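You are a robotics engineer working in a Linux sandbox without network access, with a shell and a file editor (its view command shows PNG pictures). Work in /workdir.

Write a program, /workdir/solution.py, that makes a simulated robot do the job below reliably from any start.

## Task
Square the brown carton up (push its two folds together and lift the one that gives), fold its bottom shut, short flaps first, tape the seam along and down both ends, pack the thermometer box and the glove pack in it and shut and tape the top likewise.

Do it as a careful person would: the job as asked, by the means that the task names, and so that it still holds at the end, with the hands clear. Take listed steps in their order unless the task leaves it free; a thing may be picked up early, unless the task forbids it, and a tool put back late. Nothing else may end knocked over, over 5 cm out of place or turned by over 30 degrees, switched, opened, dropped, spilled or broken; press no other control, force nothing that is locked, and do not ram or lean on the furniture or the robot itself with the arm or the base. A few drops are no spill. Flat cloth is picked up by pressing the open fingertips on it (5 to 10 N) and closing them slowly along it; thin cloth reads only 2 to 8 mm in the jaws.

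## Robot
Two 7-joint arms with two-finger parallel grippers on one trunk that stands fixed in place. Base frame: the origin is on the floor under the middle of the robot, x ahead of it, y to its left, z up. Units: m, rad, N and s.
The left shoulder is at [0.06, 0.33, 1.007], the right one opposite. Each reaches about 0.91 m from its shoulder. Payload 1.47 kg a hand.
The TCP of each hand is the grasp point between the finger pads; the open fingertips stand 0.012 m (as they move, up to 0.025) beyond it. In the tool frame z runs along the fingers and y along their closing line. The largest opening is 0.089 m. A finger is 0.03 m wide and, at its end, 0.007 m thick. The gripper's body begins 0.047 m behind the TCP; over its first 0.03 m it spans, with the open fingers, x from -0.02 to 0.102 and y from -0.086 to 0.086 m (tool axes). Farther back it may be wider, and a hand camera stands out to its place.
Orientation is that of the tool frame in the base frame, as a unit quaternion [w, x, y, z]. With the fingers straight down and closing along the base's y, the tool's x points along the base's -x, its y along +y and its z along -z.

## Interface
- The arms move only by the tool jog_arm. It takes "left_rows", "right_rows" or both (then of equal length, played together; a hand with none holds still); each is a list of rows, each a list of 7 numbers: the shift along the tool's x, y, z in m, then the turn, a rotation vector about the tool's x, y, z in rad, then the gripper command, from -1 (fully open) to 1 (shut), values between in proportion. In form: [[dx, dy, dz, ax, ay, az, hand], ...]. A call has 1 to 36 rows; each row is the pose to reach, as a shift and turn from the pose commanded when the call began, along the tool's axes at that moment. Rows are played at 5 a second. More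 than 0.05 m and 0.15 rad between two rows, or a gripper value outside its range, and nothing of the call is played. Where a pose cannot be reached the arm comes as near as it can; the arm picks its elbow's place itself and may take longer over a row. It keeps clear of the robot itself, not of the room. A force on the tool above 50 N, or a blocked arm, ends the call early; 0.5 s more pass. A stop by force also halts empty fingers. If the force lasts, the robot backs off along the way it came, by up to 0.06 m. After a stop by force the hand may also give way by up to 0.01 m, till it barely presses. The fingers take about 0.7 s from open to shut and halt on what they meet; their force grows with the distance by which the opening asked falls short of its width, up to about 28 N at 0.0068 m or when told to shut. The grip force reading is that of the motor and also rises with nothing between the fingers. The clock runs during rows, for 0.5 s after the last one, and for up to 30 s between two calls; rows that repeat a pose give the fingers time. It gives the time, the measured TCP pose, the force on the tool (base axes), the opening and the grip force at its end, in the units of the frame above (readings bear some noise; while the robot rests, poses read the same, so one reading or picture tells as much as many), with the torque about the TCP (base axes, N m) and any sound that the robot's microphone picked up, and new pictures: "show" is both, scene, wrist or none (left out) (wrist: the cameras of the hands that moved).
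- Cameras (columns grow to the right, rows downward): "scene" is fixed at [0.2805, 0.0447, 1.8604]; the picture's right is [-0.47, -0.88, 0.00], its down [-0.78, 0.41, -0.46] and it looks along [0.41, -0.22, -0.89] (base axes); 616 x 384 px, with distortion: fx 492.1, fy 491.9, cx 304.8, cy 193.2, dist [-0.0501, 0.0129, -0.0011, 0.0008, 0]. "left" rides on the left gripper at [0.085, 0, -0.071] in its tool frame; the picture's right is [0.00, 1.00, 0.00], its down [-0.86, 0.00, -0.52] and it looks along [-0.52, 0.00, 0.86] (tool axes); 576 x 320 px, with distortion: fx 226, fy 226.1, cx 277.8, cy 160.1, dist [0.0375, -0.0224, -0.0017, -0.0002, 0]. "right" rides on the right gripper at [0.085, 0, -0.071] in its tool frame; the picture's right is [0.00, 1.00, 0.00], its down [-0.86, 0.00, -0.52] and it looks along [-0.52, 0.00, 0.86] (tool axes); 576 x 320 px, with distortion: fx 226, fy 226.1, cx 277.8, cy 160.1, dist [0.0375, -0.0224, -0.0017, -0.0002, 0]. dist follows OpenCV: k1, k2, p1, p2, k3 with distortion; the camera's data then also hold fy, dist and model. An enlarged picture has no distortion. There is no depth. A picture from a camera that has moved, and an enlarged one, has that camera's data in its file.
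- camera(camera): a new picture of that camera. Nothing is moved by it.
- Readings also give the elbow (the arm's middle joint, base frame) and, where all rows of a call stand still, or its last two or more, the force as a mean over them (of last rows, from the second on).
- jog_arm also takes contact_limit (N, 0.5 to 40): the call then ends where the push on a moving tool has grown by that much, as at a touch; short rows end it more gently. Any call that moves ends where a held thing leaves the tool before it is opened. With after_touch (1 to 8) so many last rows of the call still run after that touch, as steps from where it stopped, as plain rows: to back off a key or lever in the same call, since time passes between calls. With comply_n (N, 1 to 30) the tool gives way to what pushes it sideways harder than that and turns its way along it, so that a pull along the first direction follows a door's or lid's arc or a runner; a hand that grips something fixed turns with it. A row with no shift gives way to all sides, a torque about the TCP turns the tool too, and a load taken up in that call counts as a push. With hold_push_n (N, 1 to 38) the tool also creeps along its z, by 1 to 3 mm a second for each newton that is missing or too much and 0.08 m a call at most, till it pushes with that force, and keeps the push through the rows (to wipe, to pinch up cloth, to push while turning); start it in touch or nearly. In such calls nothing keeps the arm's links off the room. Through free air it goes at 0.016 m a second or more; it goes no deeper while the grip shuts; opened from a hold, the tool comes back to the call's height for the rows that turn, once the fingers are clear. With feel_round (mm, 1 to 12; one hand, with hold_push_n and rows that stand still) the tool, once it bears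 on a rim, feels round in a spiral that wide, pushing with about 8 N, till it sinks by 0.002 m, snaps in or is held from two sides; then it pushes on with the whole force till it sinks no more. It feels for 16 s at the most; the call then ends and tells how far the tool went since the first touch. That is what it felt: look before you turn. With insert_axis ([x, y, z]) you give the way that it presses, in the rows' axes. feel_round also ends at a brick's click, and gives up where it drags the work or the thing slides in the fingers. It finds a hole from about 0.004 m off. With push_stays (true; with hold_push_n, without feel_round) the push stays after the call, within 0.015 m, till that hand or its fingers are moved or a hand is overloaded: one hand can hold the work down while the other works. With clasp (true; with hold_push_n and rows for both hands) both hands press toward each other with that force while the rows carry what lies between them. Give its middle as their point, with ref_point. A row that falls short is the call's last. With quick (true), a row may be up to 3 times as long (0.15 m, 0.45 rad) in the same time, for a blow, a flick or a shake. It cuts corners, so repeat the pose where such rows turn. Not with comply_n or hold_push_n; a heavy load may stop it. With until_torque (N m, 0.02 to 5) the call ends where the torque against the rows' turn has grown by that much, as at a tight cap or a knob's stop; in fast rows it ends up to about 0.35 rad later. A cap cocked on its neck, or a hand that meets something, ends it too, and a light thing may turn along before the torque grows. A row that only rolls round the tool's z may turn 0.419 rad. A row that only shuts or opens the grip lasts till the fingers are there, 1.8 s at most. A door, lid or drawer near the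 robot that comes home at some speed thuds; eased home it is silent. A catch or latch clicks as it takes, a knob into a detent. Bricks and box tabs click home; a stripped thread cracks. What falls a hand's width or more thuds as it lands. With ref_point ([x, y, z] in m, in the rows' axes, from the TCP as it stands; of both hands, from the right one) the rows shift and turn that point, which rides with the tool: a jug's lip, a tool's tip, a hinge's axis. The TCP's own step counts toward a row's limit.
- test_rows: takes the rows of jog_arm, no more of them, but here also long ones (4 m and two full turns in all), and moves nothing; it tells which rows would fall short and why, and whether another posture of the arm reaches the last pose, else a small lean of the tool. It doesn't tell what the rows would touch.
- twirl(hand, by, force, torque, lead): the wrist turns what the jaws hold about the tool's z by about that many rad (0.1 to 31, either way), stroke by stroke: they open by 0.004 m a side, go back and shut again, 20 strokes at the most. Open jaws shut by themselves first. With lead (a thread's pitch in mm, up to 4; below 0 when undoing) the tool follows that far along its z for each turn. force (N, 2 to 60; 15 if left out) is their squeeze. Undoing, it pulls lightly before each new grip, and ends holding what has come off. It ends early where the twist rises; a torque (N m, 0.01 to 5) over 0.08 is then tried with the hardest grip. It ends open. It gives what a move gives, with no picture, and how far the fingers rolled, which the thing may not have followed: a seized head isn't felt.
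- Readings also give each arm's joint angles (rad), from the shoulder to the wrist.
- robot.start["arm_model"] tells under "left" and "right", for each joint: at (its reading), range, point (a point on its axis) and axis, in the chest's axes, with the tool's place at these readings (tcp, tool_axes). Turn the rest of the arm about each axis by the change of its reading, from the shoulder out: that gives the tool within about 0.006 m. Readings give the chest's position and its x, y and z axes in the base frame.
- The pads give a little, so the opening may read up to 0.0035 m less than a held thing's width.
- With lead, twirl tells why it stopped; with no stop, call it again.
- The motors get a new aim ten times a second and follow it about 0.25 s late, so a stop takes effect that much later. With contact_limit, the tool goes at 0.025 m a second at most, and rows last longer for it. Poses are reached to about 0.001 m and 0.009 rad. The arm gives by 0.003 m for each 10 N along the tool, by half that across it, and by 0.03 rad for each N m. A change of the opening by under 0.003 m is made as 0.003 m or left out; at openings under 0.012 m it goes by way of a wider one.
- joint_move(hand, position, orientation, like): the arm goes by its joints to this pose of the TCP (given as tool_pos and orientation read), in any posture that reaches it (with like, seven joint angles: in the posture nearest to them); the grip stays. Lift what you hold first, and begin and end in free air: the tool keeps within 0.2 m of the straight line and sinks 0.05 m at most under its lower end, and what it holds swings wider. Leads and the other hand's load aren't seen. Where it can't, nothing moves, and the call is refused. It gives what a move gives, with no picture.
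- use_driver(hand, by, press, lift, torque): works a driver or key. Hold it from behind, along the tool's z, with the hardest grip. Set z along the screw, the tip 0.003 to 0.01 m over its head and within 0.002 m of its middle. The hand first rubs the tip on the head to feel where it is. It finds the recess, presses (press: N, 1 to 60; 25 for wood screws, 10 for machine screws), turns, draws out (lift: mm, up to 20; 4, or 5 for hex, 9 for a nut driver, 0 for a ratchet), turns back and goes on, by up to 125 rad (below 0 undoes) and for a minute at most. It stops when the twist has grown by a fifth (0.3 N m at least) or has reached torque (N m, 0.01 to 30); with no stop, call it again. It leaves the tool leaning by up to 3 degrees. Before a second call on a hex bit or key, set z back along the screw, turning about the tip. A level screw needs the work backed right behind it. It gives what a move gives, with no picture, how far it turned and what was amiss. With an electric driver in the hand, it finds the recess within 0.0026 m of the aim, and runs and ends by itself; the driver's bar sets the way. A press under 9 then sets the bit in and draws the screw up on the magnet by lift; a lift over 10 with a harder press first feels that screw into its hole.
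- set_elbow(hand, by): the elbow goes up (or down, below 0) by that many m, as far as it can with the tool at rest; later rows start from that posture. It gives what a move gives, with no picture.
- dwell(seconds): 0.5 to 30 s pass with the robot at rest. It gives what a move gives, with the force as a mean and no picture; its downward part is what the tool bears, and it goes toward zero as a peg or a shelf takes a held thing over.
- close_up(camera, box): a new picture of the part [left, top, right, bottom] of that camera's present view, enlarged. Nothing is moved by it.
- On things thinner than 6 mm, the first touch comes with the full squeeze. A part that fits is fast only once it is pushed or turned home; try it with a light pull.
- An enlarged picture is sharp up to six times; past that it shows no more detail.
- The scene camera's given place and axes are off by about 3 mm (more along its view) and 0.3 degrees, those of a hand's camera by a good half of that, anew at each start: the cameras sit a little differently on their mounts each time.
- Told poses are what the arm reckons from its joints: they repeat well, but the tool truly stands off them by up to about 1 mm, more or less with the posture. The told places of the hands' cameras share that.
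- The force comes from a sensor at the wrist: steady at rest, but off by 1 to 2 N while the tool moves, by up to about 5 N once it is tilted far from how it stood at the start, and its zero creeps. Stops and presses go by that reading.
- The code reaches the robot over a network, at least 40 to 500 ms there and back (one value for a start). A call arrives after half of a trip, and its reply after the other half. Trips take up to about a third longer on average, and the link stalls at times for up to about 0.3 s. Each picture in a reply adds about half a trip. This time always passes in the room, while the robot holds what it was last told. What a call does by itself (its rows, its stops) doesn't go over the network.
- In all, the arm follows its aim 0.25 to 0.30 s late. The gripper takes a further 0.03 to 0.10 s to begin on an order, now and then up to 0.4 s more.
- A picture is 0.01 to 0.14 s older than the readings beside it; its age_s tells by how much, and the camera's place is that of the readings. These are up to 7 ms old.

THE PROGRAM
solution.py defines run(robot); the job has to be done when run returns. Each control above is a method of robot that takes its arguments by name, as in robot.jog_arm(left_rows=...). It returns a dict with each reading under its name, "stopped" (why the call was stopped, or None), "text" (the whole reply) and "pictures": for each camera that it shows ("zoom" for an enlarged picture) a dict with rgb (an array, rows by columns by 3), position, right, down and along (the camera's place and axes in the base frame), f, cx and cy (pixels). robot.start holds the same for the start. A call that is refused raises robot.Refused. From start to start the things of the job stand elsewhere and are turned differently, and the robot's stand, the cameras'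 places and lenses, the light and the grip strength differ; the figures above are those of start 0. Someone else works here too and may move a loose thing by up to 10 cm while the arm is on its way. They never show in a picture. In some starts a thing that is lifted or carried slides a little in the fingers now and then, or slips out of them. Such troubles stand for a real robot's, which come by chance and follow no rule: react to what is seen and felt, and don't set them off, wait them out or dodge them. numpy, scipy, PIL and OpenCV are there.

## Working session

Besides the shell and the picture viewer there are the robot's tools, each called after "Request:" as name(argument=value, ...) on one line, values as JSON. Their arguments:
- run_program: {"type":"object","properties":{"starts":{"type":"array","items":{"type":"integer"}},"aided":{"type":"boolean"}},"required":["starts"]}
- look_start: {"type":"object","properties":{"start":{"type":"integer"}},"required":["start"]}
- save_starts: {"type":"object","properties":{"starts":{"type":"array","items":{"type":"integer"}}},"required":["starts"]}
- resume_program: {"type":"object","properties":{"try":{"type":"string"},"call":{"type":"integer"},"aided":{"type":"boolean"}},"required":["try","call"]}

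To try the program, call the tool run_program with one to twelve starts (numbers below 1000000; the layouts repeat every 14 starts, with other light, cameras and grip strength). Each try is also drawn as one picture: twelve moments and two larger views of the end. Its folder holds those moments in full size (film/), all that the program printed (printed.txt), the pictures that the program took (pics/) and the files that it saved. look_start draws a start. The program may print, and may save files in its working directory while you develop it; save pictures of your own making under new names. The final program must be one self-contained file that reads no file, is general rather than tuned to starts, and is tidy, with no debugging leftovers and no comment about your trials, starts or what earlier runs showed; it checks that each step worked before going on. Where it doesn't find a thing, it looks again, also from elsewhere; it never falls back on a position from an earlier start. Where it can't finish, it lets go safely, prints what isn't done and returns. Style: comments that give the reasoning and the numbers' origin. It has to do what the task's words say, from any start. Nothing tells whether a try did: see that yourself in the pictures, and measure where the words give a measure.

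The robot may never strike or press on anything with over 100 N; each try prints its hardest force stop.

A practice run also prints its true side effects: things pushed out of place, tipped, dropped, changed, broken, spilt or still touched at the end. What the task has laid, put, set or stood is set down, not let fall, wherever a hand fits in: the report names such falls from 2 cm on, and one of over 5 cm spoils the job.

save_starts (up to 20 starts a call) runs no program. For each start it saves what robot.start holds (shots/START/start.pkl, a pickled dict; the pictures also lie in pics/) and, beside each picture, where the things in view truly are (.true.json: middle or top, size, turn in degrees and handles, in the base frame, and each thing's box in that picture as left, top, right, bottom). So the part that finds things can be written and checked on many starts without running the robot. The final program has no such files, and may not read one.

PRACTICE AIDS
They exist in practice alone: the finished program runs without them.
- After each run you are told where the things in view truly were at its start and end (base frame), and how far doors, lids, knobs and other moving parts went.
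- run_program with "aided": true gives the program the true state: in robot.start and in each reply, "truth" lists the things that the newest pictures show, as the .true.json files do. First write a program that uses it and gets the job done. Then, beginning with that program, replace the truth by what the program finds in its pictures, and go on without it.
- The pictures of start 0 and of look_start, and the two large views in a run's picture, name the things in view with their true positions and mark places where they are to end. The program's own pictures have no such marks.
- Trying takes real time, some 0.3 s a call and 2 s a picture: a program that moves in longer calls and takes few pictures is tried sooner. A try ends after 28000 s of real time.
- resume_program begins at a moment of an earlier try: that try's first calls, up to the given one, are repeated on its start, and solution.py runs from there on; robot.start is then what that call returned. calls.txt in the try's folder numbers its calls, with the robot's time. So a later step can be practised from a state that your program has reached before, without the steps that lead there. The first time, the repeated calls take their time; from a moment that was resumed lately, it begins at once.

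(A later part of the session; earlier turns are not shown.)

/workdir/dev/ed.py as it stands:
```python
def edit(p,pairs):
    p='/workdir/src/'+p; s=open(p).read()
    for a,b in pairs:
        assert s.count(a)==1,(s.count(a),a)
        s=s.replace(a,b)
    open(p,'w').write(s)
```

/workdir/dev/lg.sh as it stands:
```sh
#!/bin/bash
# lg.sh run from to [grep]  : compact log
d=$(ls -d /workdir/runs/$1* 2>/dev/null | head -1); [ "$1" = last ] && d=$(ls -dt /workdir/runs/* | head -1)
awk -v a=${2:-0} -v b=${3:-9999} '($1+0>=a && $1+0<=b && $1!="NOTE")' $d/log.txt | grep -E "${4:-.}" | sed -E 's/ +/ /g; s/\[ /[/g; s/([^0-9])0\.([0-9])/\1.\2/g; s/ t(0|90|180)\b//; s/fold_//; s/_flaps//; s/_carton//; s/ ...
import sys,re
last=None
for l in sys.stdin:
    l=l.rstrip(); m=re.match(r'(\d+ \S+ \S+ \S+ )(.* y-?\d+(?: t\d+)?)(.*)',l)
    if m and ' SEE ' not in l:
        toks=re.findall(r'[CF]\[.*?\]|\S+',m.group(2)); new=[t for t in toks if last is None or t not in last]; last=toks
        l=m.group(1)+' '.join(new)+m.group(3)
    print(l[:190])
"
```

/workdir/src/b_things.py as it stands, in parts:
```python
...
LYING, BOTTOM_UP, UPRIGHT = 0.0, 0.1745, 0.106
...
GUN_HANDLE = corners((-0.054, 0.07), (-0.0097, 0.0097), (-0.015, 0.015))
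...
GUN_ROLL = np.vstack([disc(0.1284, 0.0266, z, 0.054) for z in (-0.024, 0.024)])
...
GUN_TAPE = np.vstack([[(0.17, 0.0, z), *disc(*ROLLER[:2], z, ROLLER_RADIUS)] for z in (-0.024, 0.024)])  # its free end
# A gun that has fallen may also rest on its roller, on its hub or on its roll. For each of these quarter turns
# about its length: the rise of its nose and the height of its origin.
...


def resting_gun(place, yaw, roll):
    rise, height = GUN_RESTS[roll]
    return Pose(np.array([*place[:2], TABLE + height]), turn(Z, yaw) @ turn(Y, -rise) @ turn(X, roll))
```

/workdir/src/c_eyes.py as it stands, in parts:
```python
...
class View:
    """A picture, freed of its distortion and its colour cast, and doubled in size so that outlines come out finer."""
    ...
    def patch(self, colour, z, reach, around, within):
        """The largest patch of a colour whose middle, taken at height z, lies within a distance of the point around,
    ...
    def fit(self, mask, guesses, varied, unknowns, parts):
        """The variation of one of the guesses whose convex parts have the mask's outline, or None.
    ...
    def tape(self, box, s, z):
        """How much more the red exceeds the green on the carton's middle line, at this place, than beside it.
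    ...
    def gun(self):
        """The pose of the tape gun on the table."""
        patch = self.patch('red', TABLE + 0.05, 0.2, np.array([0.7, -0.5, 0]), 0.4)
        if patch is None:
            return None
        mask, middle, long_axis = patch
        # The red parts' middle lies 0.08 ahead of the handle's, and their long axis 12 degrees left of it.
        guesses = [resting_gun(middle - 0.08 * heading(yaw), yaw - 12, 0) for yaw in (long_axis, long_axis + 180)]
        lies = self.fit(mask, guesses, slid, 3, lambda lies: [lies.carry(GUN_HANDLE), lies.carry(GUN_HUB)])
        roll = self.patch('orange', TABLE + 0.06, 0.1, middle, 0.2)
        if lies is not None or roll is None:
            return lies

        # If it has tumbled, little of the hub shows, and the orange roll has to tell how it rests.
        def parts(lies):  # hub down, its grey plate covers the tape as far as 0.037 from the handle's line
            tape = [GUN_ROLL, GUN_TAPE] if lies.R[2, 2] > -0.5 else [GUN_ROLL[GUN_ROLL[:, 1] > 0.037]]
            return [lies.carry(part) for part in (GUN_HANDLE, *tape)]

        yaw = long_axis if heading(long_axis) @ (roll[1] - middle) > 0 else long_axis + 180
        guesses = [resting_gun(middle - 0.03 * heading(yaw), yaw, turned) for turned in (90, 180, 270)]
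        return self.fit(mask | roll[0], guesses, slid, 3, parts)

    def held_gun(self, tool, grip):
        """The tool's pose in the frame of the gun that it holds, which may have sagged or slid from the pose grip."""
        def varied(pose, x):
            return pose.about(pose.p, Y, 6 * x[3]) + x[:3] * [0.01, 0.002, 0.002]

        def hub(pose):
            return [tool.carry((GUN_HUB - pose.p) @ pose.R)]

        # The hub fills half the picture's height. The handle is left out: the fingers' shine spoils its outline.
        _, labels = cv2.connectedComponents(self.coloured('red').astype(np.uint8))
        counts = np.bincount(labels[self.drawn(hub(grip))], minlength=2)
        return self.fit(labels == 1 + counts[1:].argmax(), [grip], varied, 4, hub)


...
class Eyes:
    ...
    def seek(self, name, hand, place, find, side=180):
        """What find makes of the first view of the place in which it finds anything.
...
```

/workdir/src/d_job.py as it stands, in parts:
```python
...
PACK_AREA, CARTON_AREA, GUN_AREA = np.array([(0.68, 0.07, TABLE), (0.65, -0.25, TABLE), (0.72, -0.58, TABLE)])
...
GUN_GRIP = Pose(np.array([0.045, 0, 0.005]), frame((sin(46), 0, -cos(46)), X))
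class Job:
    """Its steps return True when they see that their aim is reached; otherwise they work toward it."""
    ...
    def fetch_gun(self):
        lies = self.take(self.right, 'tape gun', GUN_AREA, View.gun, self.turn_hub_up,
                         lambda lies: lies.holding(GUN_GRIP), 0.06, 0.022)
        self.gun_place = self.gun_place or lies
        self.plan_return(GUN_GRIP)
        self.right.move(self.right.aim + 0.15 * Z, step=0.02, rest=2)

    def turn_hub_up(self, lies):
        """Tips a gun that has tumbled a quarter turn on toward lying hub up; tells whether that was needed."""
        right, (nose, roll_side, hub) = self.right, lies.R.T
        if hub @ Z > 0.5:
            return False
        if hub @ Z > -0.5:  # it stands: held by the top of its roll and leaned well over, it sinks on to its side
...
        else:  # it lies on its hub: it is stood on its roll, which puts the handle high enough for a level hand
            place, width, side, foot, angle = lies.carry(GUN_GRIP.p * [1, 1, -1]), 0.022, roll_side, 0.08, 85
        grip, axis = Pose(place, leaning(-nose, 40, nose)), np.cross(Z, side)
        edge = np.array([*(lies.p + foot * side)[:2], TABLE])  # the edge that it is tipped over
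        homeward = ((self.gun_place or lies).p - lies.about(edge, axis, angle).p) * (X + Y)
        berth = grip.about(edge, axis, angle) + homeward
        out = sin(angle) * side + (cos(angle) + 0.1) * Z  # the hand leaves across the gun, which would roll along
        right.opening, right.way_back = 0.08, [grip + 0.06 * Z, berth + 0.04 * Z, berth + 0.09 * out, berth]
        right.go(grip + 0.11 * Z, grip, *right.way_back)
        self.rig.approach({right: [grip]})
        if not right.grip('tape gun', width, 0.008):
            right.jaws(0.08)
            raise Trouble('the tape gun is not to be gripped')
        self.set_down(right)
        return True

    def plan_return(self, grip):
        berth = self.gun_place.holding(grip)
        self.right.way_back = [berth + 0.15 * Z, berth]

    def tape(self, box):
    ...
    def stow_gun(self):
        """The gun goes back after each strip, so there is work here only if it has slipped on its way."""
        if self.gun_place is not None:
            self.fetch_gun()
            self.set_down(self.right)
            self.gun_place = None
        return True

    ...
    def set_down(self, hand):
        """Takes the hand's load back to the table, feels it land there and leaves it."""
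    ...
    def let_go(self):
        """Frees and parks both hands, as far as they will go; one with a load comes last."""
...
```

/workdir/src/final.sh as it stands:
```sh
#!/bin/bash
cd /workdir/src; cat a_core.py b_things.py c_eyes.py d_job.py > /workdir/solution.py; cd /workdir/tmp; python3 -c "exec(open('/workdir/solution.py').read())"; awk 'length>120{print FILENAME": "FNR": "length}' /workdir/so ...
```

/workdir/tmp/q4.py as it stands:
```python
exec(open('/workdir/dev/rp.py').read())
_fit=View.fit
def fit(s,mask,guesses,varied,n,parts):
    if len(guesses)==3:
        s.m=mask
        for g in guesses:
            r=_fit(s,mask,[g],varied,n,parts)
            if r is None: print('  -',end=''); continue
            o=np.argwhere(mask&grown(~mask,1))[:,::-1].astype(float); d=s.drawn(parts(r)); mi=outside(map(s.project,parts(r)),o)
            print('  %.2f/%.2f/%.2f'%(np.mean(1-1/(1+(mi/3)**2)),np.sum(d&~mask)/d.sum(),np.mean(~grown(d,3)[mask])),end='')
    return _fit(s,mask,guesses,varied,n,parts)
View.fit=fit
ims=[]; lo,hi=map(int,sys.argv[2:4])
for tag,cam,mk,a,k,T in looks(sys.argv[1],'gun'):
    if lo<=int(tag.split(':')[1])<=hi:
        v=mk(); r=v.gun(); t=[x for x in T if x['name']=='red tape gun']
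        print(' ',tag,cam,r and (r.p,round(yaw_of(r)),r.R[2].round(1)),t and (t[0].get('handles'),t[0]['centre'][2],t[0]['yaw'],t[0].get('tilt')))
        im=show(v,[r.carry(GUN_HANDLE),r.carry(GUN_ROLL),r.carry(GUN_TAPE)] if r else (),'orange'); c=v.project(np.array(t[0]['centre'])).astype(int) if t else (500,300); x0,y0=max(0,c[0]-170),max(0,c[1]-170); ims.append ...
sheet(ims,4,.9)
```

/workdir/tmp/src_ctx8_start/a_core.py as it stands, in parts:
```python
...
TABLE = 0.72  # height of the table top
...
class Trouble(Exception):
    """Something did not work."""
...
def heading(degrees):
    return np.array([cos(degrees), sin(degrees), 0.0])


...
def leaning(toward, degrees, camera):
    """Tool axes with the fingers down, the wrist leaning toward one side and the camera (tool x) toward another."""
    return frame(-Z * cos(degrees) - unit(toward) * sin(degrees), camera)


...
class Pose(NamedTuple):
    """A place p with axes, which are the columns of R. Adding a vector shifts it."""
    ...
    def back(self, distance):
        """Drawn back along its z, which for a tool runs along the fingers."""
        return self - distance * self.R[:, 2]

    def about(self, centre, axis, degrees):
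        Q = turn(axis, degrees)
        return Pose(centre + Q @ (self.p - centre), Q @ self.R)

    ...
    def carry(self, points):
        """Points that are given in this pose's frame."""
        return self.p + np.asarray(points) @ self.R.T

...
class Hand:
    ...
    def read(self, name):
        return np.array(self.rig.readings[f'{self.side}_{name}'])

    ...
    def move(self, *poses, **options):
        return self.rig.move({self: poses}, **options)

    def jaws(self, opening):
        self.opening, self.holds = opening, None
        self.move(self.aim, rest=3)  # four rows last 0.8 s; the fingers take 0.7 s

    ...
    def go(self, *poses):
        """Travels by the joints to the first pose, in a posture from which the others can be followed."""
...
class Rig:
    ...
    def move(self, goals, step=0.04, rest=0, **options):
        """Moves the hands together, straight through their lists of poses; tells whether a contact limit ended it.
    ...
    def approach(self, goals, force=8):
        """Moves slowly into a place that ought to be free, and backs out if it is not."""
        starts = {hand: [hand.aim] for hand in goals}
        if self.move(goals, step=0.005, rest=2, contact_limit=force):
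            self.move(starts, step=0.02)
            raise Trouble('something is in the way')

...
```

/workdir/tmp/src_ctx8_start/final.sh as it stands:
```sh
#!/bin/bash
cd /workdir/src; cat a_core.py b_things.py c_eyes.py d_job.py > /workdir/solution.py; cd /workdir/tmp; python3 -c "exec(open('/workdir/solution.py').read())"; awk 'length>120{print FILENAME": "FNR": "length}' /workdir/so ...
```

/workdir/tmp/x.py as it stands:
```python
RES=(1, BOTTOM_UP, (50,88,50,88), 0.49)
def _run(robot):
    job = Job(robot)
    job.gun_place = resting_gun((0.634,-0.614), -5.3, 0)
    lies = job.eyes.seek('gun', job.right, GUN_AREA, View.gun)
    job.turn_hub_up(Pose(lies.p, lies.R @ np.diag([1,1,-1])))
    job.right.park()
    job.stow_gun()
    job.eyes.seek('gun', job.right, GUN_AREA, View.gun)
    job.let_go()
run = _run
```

View /workdir/tmp/a.png

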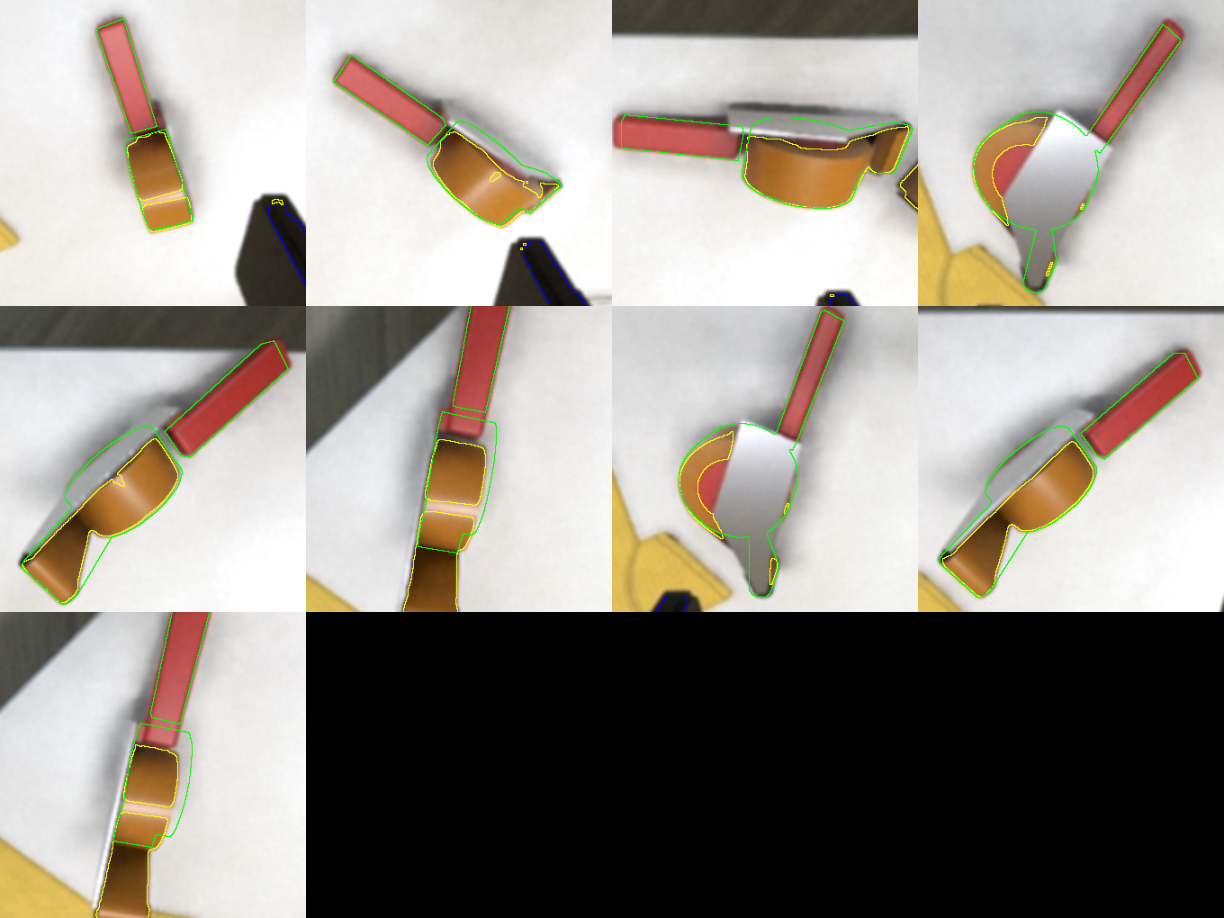

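```bash
cd /workdir/src; cat > /workdir/tmp/e.py <<'EOF'
exec(open('/workdir/dev/ed.py').read())
edit('c_eyes.py',[("TABLE + 0.06, 0.1, middle, 0.2)","TABLE + 0.09, 0.16, middle, 0.25)")])
s=open('d_job.py').read()
a=s.index("    def turn_hub_up"); b=s.index("    def plan_return")
s=s[:a]+'''    def turn_hub_up(self, lies):
        """Tips a gun that has tumbled a quarter turn on toward lying hub up; tells whether that was needed."""
        right, (nose, roll_side, hub) = self.right, lies.R.T
        if hub @ Z > 0.5:
            return False
        stands = hub @ Z > -0.5
        if stands:  # held by the top of its roll and leaned well over, it sinks on to its side as the fingers leave
            place, width, side, foot, angle = lies.carry(GUN_ROLL.mean(axis=0)) + 0.035 * Z, 0.056, -hub, 0.026, 55
        else:  # it lies on its hub, and is stood on its roll, which puts the handle high enough for a level hand
            place, width, side, foot, angle = lies.carry(GUN_GRIP.p * [1, 1, -1]), 0.022, roll_side, 0.08, 85
        grip, axis = Pose(place, leaning(-nose, 40, nose)), np.cross(Z, side)
        edge = np.array([*(lies.p + foot * side)[:2], TABLE])  # the edge that it is tipped over
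        homeward = ((self.gun_place or lies).p - lies.about(edge, axis, angle).p) * (X + Y)
        berth = grip.about(edge, axis, angle) + homeward
        # Drawn straight back, a level hand would take the handle along on its lower finger; so it turns upright.
        clear = berth.back(0.08) + 0.04 * Z if stands else Pose(berth.p + 0.01 * Z, grip.R)
        right.opening, right.way_back = 0.08, [grip + 0.06 * Z, clear, berth]
        right.go(grip + 0.11 * Z, grip, *right.way_back)
        self.rig.approach({right: [grip]})
        if not right.grip('tape gun', width, 0.008):
            right.jaws(0.08)
            raise Trouble('the tape gun is not to be gripped')
        self.set_down(right)
        right.move(clear + 0.1 * Z)
        return True

'''+s[b:]
open('d_job.py','w').write(s)
EOF
python3 /workdir/tmp/e.py; ./final.sh; cd ../tmp; python3 q4.py 063_start137,064_start137,060_start137 1 4 | cut -c1-170;  python3 q4.py 059_start137 14 20 | cut -c1-170; cd ../src; ./mk.sh ../dev/res.py ../tmp/x.py
```

```text
  0.43/0.13/0.00  -  0.55/0.35/0.01  060_start137:1 right (array([ 0.61 , -0.676,  0.736]), -18, array([0.1, 1. , 0. ])) ([[0.617, -0.673, 0.738]], 0.766, -18.0, 90)
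  0.28/0.06/0.01  -  0.37/0.36/0.00  060_start137:2 right (array([ 0.621, -0.633,  0.736]), 19, array([0.1, 1. , 0. ])) ([[0.626, -0.629, 0.738]], 0.766, 20.0, 90)
  0.39/0.20/0.00  -  0.56/0.43/0.02  060_start137:3 right (array([ 0.607, -0.588,  0.736]), 57, array([0.1, 1. , 0. ])) ([[0.611, -0.582, 0.738]], 0.766, 58.0, 90)
  0.37/0.19/0.01  -  0.61/0.45/0.09  060_start137:4 right (array([ 0.58 , -0.558,  0.736]), 87, array([0.1, 1. , 0. ])) ([[0.582, -0.558, 0.738]], 0.766, 87.0, 90)
  0.43/0.13/0.00  -  0.54/0.35/0.01  063_start137:1 right (array([ 0.611, -0.676,  0.736]), -18, array([0.1, 1. , 0. ])) ([[0.617, -0.673, 0.738]], 0.766, -18.0, 90)
  -  0.30/0.10/0.04  -  063_start137:2 right (array([ 0.618, -0.631,  0.741]), -39, array([ 0.1,  0. , -1. ])) ([[0.62, -0.627, 0.741]], 0.747, -39.0, 176)
  -  -  0.48/0.25/0.01  063_start137:3 right (array([ 0.519, -0.524,  0.752]), -53, array([ 0.4, -0.9, -0. ])) ([[0.521, -0.521, 0.752]], 0.769, -53.0, 90)
  -  -  0.37/0.11/0.01  063_start137:4 right (array([ 0.516, -0.521,  0.752]), -53, array([ 0.4, -0.9, -0. ])) ([[0.521, -0.521, 0.752]], 0.769, -53.0, 90)
  0.43/0.13/0.00  -  0.54/0.35/0.01  064_start137:1 right (array([ 0.61 , -0.676,  0.736]), -18, array([0.1, 1. , 0. ])) ([[0.617, -0.673, 0.738]], 0.766, -18.0, 90)
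  -  0.40/0.15/0.06  -  064_start137:2 right (array([ 0.621, -0.644,  0.741]), -26, array([ 0.1,  0. , -1. ])) ([[0.625, -0.64, 0.741]], 0.747, -25.0, 176)
  -  -  0.43/0.27/0.00  064_start137:3 right (array([ 0.561, -0.557,  0.752]), -55, array([ 0.4, -0.9, -0. ])) ([[0.563, -0.553, 0.752]], 0.769, -55.0, 90)
  -  -  0.38/0.13/0.00  064_start137:4 right (array([ 0.556, -0.551,  0.752]), -55, array([ 0.4, -0.9, -0. ])) ([[0.563, -0.553, 0.752]], 0.769, -55.0, 90)
  0.44/0.12/0.00  -  0.60/0.37/0.01  059_start137:14 right (array([ 0.61 , -0.676,  0.736]), -18, array([0.1, 1. , 0. ])) ([[0.617, -0.673, 0.738]], 0.766, -18.0, 90)
  0.35/0.22/0.01  -  -  059_start137:15 right (array([ 0.612, -0.676,  0.736]), -18, array([0.1, 1. , 0. ])) ([[0.617, -0.673, 0.738]], 0.766, -18.0, 90)
  0.45/0.11/0.02  -  0.63/0.35/0.02  059_start137:16 right (array([ 0.614, -0.676,  0.736]), -18, array([0.1, 1. , 0. ])) ([[0.617, -0.673, 0.738]], 0.766, -18.0, 90)
  059_start137:17 scene None []
  0.44/0.13/0.00  -  0.60/0.36/0.01  059_start137:19 right (array([ 0.61 , -0.676,  0.736]), -18, array([0.1, 1. , 0. ])) ([[0.617, -0.673, 0.738]], 0.766, -18.0, 90)
  0.35/0.22/0.01  -  0.61/0.42/0.07  059_start137:20 right (array([ 0.612, -0.676,  0.736]), -18, array([0.1, 1. , 0. ])) ([[0.617, -0.673, 0.738]], 0.766, -18.0, 90)
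```

Request:
resume_program(try="059_start137", call=159, aided=true)

```text
start 137: the program ran to its end; ended at 645 s after 75 calls; force stops 0; side effects: none; picture: runs/065_start137/film.png
truly, at the start (base frame, m): thermometer box middle [0.63, 0.018, 0.74], turned -16.0 degrees; brown carton inside top [0.644, -0.174, 0.793], turned -86.0 degrees; glove pack middle [0.759, 0.149, 0.739], turned -15.0 degrees; brown carton back bottom flap middle [0.612, -0.316, 0.731], turned to 0.0 degrees (shut 90.0, open 0.0); brown carton front bottom flap middle [0.602, -0.177, 0.722], turned to 0.0 degrees (shut 90.0, open 0.0); brown carton left bottom flap middle [0.603, -0.142, 0.728], turned to 0.0 degrees (shut 90.0, open 0.0); brown carton right bottom flap middle [0.619, -0.351, 0.724], turned to -0.0 degrees (shut 90.0, open 0.0)
truly, at the end (base frame, m): brown carton middle [0.624, -0.119, 0.841], turned 154.0 degrees; thermometer box middle [0.63, 0.018, 0.74], turned -16.0 degrees; glove pack middle [0.759, 0.149, 0.739], turned -15.0 degrees; red tape gun middle [0.737, -0.497, 0.748], turned -3.0 degrees; brown carton left wall middle [0.686, -0.23, 0.841], turned to 88.2 degrees (shut 90.0, open 0.0); brown carton back wall middle [0.557, -0.246, 0.841], turned to 91.8 degrees (shut 90.0, open 0.0); brown carton left top flap middle [0.686, -0.23, 0.759], turned to 0.0 degrees (shut 90.0, open 0.0); brown carton back top flap middle [0.557, -0.246, 0.755], turned to 0.4 degrees (shut 90.0, open 0.0); brown carton left bottom flap middle [0.655, -0.213, 0.889], turned to 88.2 degrees (shut 90.0, open 0.0); brown carton back bottom flap middle [0.569, -0.221, 0.914], turned to 52.1 degrees (shut 90.0, open 0.0)
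truly, parts that move: brown carton back bottom flap turns from 90 (shut) to 0 (open) degrees: 0 at the start, 0 to 52.1 on the way, 52.1 at the end; brown carton front bottom flap turns from 90 (shut) to 0 (open) degrees: 0 at the start, 0 to 52.4 on the way, 52.4 at the end; brown carton left bottom flap turns from 90 (shut) to 0 (open) degrees: 0 at the start, 0 to 88.2 on the way, 88.2 at the end; brown carton right bottom flap turns from 90 (shut) to 0 (open) degrees: -0 at the start, -0 to 88.2 on the way, 88.2 at the end; brown carton back wall turns from 90 (shut) to 0 (open) degrees: 91.8 at the start, 91.8 to 91.8 on the way, 91.8 at the end; brown carton right wall turns from 90 (shut) to 0 (open) degrees: 88.2 at the start, 88.2 to 88.2 on the way, 88.2 at the end; brown carton back top flap turns from 90 (shut) to 0 (open) degrees: 0.4 at the start, 0.4 to 0.4 on the way, 0.4 at the end; brown carton left wall turns from 90 (shut) to 0 (open) degrees: 88.2 at the start, 88.2 to 88.2 on the way, 88.2 at the end
EXC Trouble('the tape gun has slipped out of the right hand') [('set_down', 1431), ('move', 264), ('move', 390), ('play', 419), ('check_loads', 436)]
STEPS
```

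```bash
cd /workdir; dev/lg.sh last 16 | grep -v TAPE | sed -E 's/(Th|Gl)\([^)]*\) ?//g; s/[bflr][BT]-?[0-9]+ //g; s/[CF]\[[^]]*\]//; s/sk88//; s/\[[-0-9,]*\]40 //' | cut -c1-110
```

```text
16 take:1388 [0,0,0]89  Gun(.690,-.694,.747,-39,176)  y154
17 SEE 2 right gun [.626 -.626 .741] y-38.9 | [[.628 -.622 .741]] -39.
18 turn_hub_up:1178 [0,0,0]81 
19 turn_hub_up:1178 [0,1,0]81 
20 turn_hub_up:1179 [0,1,0]81 
21 turn_hub_up:1180 [1,-1,1]22 Gun(.688,-.697,.748,-39,176)
22 set_down:1430 [0,1,-4]22 Gun(.687,-.699,.807,-39,176)
23 set_down:1431 [0,1,-4]22 Gun(.705,-.677,.811,-38,95)
24 set_down:1432 [1,1,-1]22 Gun(.705,-.677,.784,-38,95) STOP  12 (right hand): the force on the t
25 set_down:1433 [0,0,0]47 Gun(.698,-.674,.779,-41,90)
26 set_down:1434 [1,1,0]46 Gun(.705,-.691,.792,-36,112)
27 turn_hub_up:1184 [1,1,0]47 Gun(.702,-.671,.747,-30,176)
28 take:1396 [0,0,0]89 
29 take:1396 [0,0,0]89 
30 SEE 3 right gun [.627 -.612 .741] y-28.5 | [[.63 -.609 .741]] -30.
31 turn_hub_up:1178 [0,0,0]80 
32 turn_hub_up:1178 [0,0,0]80  
33 turn_hub_up:1179 [1,1,1]80 
34 turn_hub_up:1180 [1,0,1]22 Gun(.702,-.671,.747,-29,176)
35 set_down:1430 [0,1,-3]22 Gun(.702,-.671,.808,-28,176)
36 set_down:1431 [0,0,-3]22 Gun(.716,-.663,.810,-28,95)
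37 set_down:1432 [0,1,-2]22 Gun(.716,-.662,.784,-28,95) STOP  12 (right hand): the force on the t
38 set_down:1433 [0,0,0]47 Gun(.710,-.661,.779,-32,90)
39 set_down:1434 [1,0,0]47 Gun(.718,-.676,.791,-25,116)
40 turn_hub_up:1184 [0,1,0]47 Gun(.725,-.657,.747,-14,176)
41 take:1396 [0,1,0]89 
42 take:1396 [0,0,0]89 
43 SEE 4 right gun [.638 -.622 .741] y-13.1 | [[.639 -.618 .741]] -14.
44 turn_hub_up:1178 [0,0,0]80 
45 turn_hub_up:1178 [0,1,0]80 lB88
46 turn_hub_up:1179 [0,0,0]80 
47 turn_hub_up:1180 [1,0,1]22 Gun(.725,-.659,.747,-13,176)
48 set_down:1430 [1,0,-4]22 Gun(.725,-.660,.807,-13,176)
49 set_down:1431 [0,0,-4]22 Gun(.723,-.642,.810,-17,95)
50 set_down:1432 [0,0,-2]22 Gun(.724,-.641,.784,-17,95) STOP  12 (right hand): the force on the t
51 set_down:1433 [0,0,1]46 Gun(.720,-.642,.780,-20,90)
52 set_down:1434 [0,0,0]46 Gun(.731,-.652,.792,-10,117)
53 turn_hub_up:1184 [0,0,0]47 Gun(.724,-.636,.747,-10,176)
54 take:1396 [0,0,0]89 
55 take:1396 [0,0,0]89 
56 SEE 5 right gun [.634 -.607 .741] y-8.4 | [[.635 -.604 .741]] -10.
57 turn_hub_up:1178 [0,0,0]80 
58 turn_hub_up:1178 [0,0,0]80 lB88
59 turn_hub_up:1179 [0,0,0]80 
60 turn_hub_up:1180 [0,0,1]22 Gun(.724,-.637,.747,-9,176)
61 set_down:1430 [0,0,-3]22 Gun(.723,-.637,.806,-9,177)
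62 set_down:1431 [0,0,-3]22 Gun(.725,-.635,.810,-12,96)
63 set_down:1432 [0,0,-1]22 Gun(.727,-.634,.784,-12,95) STOP  12 (right hand): the force on the t
64 set_down:1433 [0,0,1]47 Gun(.722,-.634,.780,-14,90)
65 set_down:1434 [1,0,0]46 Gun(.734,-.643,.791,-5,116)
66 turn_hub_up:1184 [0,0,0]47 Gun(.726,-.641,.747,-5,176)
67 take:1396 [0,0,0]89 
68 take:1396 [0,0,0]89 
69 SEE 6 right gun [.633 -.619 .741] y-4.9 | [[.635 -.615 .741]] -5.
70 turn_hub_up:1178 [0,0,0]80 
71 turn_hub_up:1178 [0,0,1]80 lB88
72 turn_hub_up:1179 [0,0,1]80 
73 turn_hub_up:1180 [0,-1,1]22 Gun(.726,-.644,.748,-5,176)
74 set_down:1430 [0,1,-3]22 Gun(.725,-.644,.805,-5,177)
75 set_down:1431 [0,0,1]0 Gun(.735,-.513,.751,-7,173) STOP  15 (right hand): the held thing lef
```

```bash
cd /workdir/src; cat > /workdir/tmp/e.py <<'EOF'
exec(open('/workdir/dev/ed.py').read())
edit('b_things.py',[("""# A gun that has fallen may also rest on its roller, on its hub or on its roll. For each of these quarter turns
# about its length: the rise of its nose and the height of its origin.
GUN_RESTS = {0: (0, 0.029), 90: (7, 0.0165), 180: (4, 0.021), 270: (22, 0.032)}
""","""# A gun that has fallen may also stand on its roller or on its roll. For each such turn about its length: the rise
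# of its nose and the height of its origin.
GUN_RESTS = {0: (0, 0.029), 90: (7, 0.0165), -90: (22, 0.032)}
""")])
s=open('c_eyes.py').read()
a=s.index("        roll = self.patch('orange'"); b=s.index("    def held_gun")
s=s[:a]+'''        if lies is not None or (tape := self.patch('orange', TABLE + 0.09, 0.16, middle, 0.25)) is None:
            return lies
        # If it stands, little of the hub shows, and the tape has to tell on what.
        yaw = long_axis if heading(long_axis) @ (tape[1] - middle) > 0 else long_axis + 180
        guesses = [resting_gun(middle - 0.03 * heading(yaw), yaw, roll) for roll in (90, -90)]
        return self.fit(mask | tape[0], guesses, slid, 3,
                        lambda lies: [lies.carry(part) for part in (GUN_HANDLE, GUN_ROLL, GUN_TAPE)])

'''+s[b:]
open('c_eyes.py','w').write(s)
s=open('d_job.py').read()
a=s.index("    def turn_hub_up"); b=s.index("    def plan_return")
s=s[:a]+'''    def lay_gun_over(self, lies):
        """Lays the gun on its side at its own place if a fall has left it standing; tells whether it did.

        A push would only slide it. Held by the top of its roll (0.056 with hub and plate) and leaned by 55 degrees,
        twice what tips it, it sinks the rest of the way as the fingers leave.
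        """
        right, (nose, _, hub) = self.right, lies.R.T
        if hub @ Z > 0.5:
            return False
        grip = Pose(lies.carry(GUN_ROLL.mean(axis=0)) + 0.035 * Z, leaning(-nose, 40, nose))
        edge = lies.p * (X + Y) + TABLE * Z - 0.026 * hub  # of the roller, over which it tips
        berth = grip.about(edge, np.cross(hub, Z), 55) + ((self.gun_place or lies).p - edge) * (X + Y)
        right.opening, right.way_back = 0.08, [grip + 0.06 * Z, berth.back(0.08) + 0.04 * Z, berth]
        right.go(grip + 0.11 * Z, grip, *right.way_back)
        self.rig.approach({right: [grip]})
        if not right.grip('tape gun', 0.056, 0.008):
            right.jaws(0.08)
            raise Trouble('the tape gun is not to be gripped')
        self.set_down(right)
        return True

'''+s[b:]
s=s.replace('self.turn_hub_up','self.lay_gun_over')
open('d_job.py','w').write(s)
EOF
python3 /workdir/tmp/e.py; ./final.sh; cd ../tmp; sed -i 's/len(guesses)==3/len(guesses)==2 and n==3 and abs(guesses[0].R[2,2])<.5/' q4.py; python3 q4.py 063_start137,062_start137 1 4 | cut -c1-170; cd ../src;  cat > /workdir/tmp/x.py <<'EOF'
RES=(1, BOTTOM_UP, (50,88,50,88), 0.49)
def _run(robot):
    job = Job(robot)
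    job.gun_place = resting_gun((0.634,-0.614), -5.3, 0)
    job.stow_gun()
    job.eyes.seek('gun', job.right, GUN_AREA, View.gun)
    job.let_go()
run = _run
EOF
./mk.sh ../dev/res.py ../tmp/x.py; tail -5 ../runs/064_start137/calls.txt
```

```text
  0.43/0.13/0.00  0.54/0.35/0.01  062_start137:1 right (array([ 0.611, -0.676,  0.736]), -18, array([0.1, 1. , 0. ])) ([[0.617, -0.673, 0.738]], 0.766, -18.0, 90)
  -  -  062_start137:2 right None ([[0.619, -0.623, 0.741]], 0.747, -35.0, 176)
  -  -  062_start137:3 right None ([[0.619, -0.623, 0.741]], 0.747, -35.0, 176)
  -  -  062_start137:4 right None ([[0.619, -0.623, 0.741]], 0.747, -35.0, 176)
  0.43/0.13/0.00  0.54/0.35/0.01  063_start137:1 right (array([ 0.611, -0.676,  0.736]), -18, array([0.1, 1. , 0. ])) ([[0.617, -0.673, 0.738]], 0.766, -18.0, 90)
  -  -  063_start137:2 right None ([[0.62, -0.627, 0.741]], 0.747, -39.0, 176)
  -  0.48/0.25/0.01  063_start137:3 right (array([ 0.519, -0.524,  0.752]), -53, array([ 0.4, -0.9,  0. ])) ([[0.521, -0.521, 0.752]], 0.769, -53.0, 90)
  -  0.37/0.11/0.01  063_start137:4 right (array([ 0.516, -0.521,  0.752]), -53, array([ 0.4, -0.9,  0. ])) ([[0.521, -0.521, 0.752]], 0.769, -53.0, 90)
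185 494.3 s jog_arm
186 499.1 s joint_move
187 499.4 s camera
188 507.1 s joint_move
189 507.5 s camera
```

Request:
resume_program(try="064_start137", call=189, aided=true)

```text
start 137: the program ran to its end; ended at 588 s after 30 calls; force stops 0; side effects: none; picture: runs/066_start137/film.png
truly, at the start (base frame, m): thermometer box middle [0.63, 0.018, 0.74], turned -16.0 degrees; brown carton inside top [0.644, -0.174, 0.793], turned -86.0 degrees; glove pack middle [0.759, 0.149, 0.739], turned -15.0 degrees; brown carton back bottom flap middle [0.612, -0.316, 0.731], turned to 0.0 degrees (shut 90.0, open 0.0); brown carton front bottom flap middle [0.602, -0.177, 0.722], turned to 0.0 degrees (shut 90.0, open 0.0); brown carton left bottom flap middle [0.603, -0.142, 0.728], turned to 0.0 degrees (shut 90.0, open 0.0); brown carton right bottom flap middle [0.619, -0.351, 0.724], turned to -0.0 degrees (shut 90.0, open 0.0)
truly, at the end (base frame, m): brown carton middle [0.624, -0.119, 0.841], turned 154.0 degrees; thermometer box middle [0.63, 0.018, 0.74], turned -16.0 degrees; glove pack middle [0.759, 0.149, 0.739], turned -15.0 degrees; brown carton back bottom flap middle [0.569, -0.221, 0.914], turned to 52.1 degrees (shut 90.0, open 0.0); brown carton back wall middle [0.557, -0.246, 0.841], turned to 91.8 degrees (shut 90.0, open 0.0); brown carton right bottom flap middle [0.526, -0.152, 0.889], turned to 88.2 degrees (shut 90.0, open 0.0); brown carton right wall middle [0.494, -0.136, 0.841], turned to 88.2 degrees (shut 90.0, open 0.0); brown carton left bottom flap middle [0.655, -0.213, 0.889], turned to 88.2 degrees (shut 90.0, open 0.0); brown carton front bottom flap middle [0.611, -0.145, 0.914],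 turned to 52.4 degrees (shut 90.0, open 0.0); brown carton back top flap middle [0.557, -0.246, 0.755], turned to 0.4 degrees (shut 90.0, open 0.0); brown carton left wall middle [0.686, -0.23, 0.841], turned to 88.2 degrees (shut 90.0, open 0.0)
truly, parts that move: brown carton back bottom flap turns from 90 (shut) to 0 (open) degrees: 0 at the start, 0 to 52.1 on the way, 52.1 at the end; brown carton front bottom flap turns from 90 (shut) to 0 (open) degrees: 0 at the start, 0 to 52.4 on the way, 52.4 at the end; brown carton left bottom flap turns from 90 (shut) to 0 (open) degrees: 0 at the start, 0 to 88.2 on the way, 88.2 at the end; brown carton right bottom flap turns from 90 (shut) to 0 (open) degrees: -0 at the start, -0 to 88.2 on the way, 88.2 at the end; brown carton back wall turns from 90 (shut) to 0 (open) degrees: 91.8 at the start, 91.8 to 91.8 on the way, 91.8 at the end; brown carton right wall turns from 90 (shut) to 0 (open) degrees: 88.2 at the start, 88.2 to 88.2 on the way, 88.2 at the end; brown carton back top flap turns from 90 (shut) to 0 (open) degrees: 0.4 at the start, 0.4 to 0.4 on the way, 0.4 at the end; brown carton left wall turns from 90 (shut) to 0 (open) degrees: 88.2 at the start, 88.2 to 88.2 on the way, 88.2 at the end
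STEPS
```

```bash
cd /workdir; dev/lg.sh last | grep -v TAPE | sed -E 's/(Th|Gl)\([^)]*\) ?//g; s/[bflr][BT]-?[0-9]+ //g; s/[CF]\[[^]]*\]//; s/sk88//; s/\[[-0-9,]*\]40 //' | cut -c1-110
```

```text
1 take:1378 [0,0,0]89  Gun(.617,-.630,.769,-55,90)  y154
2 SEE 1 right gun [.561 -.557 .752] y-54.8 | [[.563 -.553 .752]] -55.
3 lay_gun_over:1169 [0,0,0]80 
4 lay_gun_over:1169 [0,1,0]80 
5 lay_gun_over:1170 [0,0,0]80 
6 lay_gun_over:1171 [1,0,3]54 Gun(.617,-.631,.769,-55,90)
7 set_down:1420 [0,0,-4]54 Gun(.616,-.631,.828,-55,90)
8 set_down:1421 [1,0,-4]54 Gun(.668,-.703,.797,-72,35) 
9 set_down:1422 [1,0,-2]54 Gun(.669,-.703,.767,-72,35) STOP  12 (right hand): the force on the t
10 set_down:1423 [1,1,-1]78 Gun(.665,-.704,.763,-75,29)
11 set_down:1424 [1,1,0]78 Gun(.628,-.699,.749,-81,0)
12 take:1386 [1,0,0]89 
13 take:1386 [0,0,0]89  
14 SEE 2 right gun [.593 -.615 .749] y-81.2 | [[.596 -.61 .749]] -81.
15 take:1383 [0,0,0]60 
16 take:1383 [0,1,0]60 
17 SEE 3 right gun [.597 -.612 .749] y-80.6 | [[.596 -.61 .749]] -81.
18 take:1392 [1,1,0]60 
19 take:1393 [1,1,0]60 
20 take:1393 [1,1,1]22 Gun(.630,-.700,.749,-81,0)
21 fetch_gun:1154 [0,1,-4]22 Gun(.629,-.700,.898,-81,1)
22 set_down:1420 [0,0,-4]22 Gun(.728,-.605,.897,-6,3)
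23 set_down:1421 [0,0,-4]22 Gun(.728,-.606,.772,-6,3)
24 set_down:1422 [1,0,-3]22 Gun(.727,-.605,.749,-6,0) STOP  11 (right hand): the force on the t
25 set_down:1423 [0,0,0]47 Gun(.728,-.605,.749,-6,0)
26 set_down:1424 [1,0,0]47 
27 - [1,0,0]89 
28 - [0,0,0]89 
29 SEE 4 right gun [.63 -.617 .749] y-5.8 | [[.633 -.613 .749]] -6.
30 let_go:1442 [0,0,0]89 rB88
```

```bash
cd /workdir/src; ./final.sh; wc -l ../solution.py; python3 -m pyflakes ../solution.py 2>&1 | head; cp ../solution.py ../tmp/final_v1.py
```

```text
1461 ../solution.py
python3.13: No module named pyflakes
```

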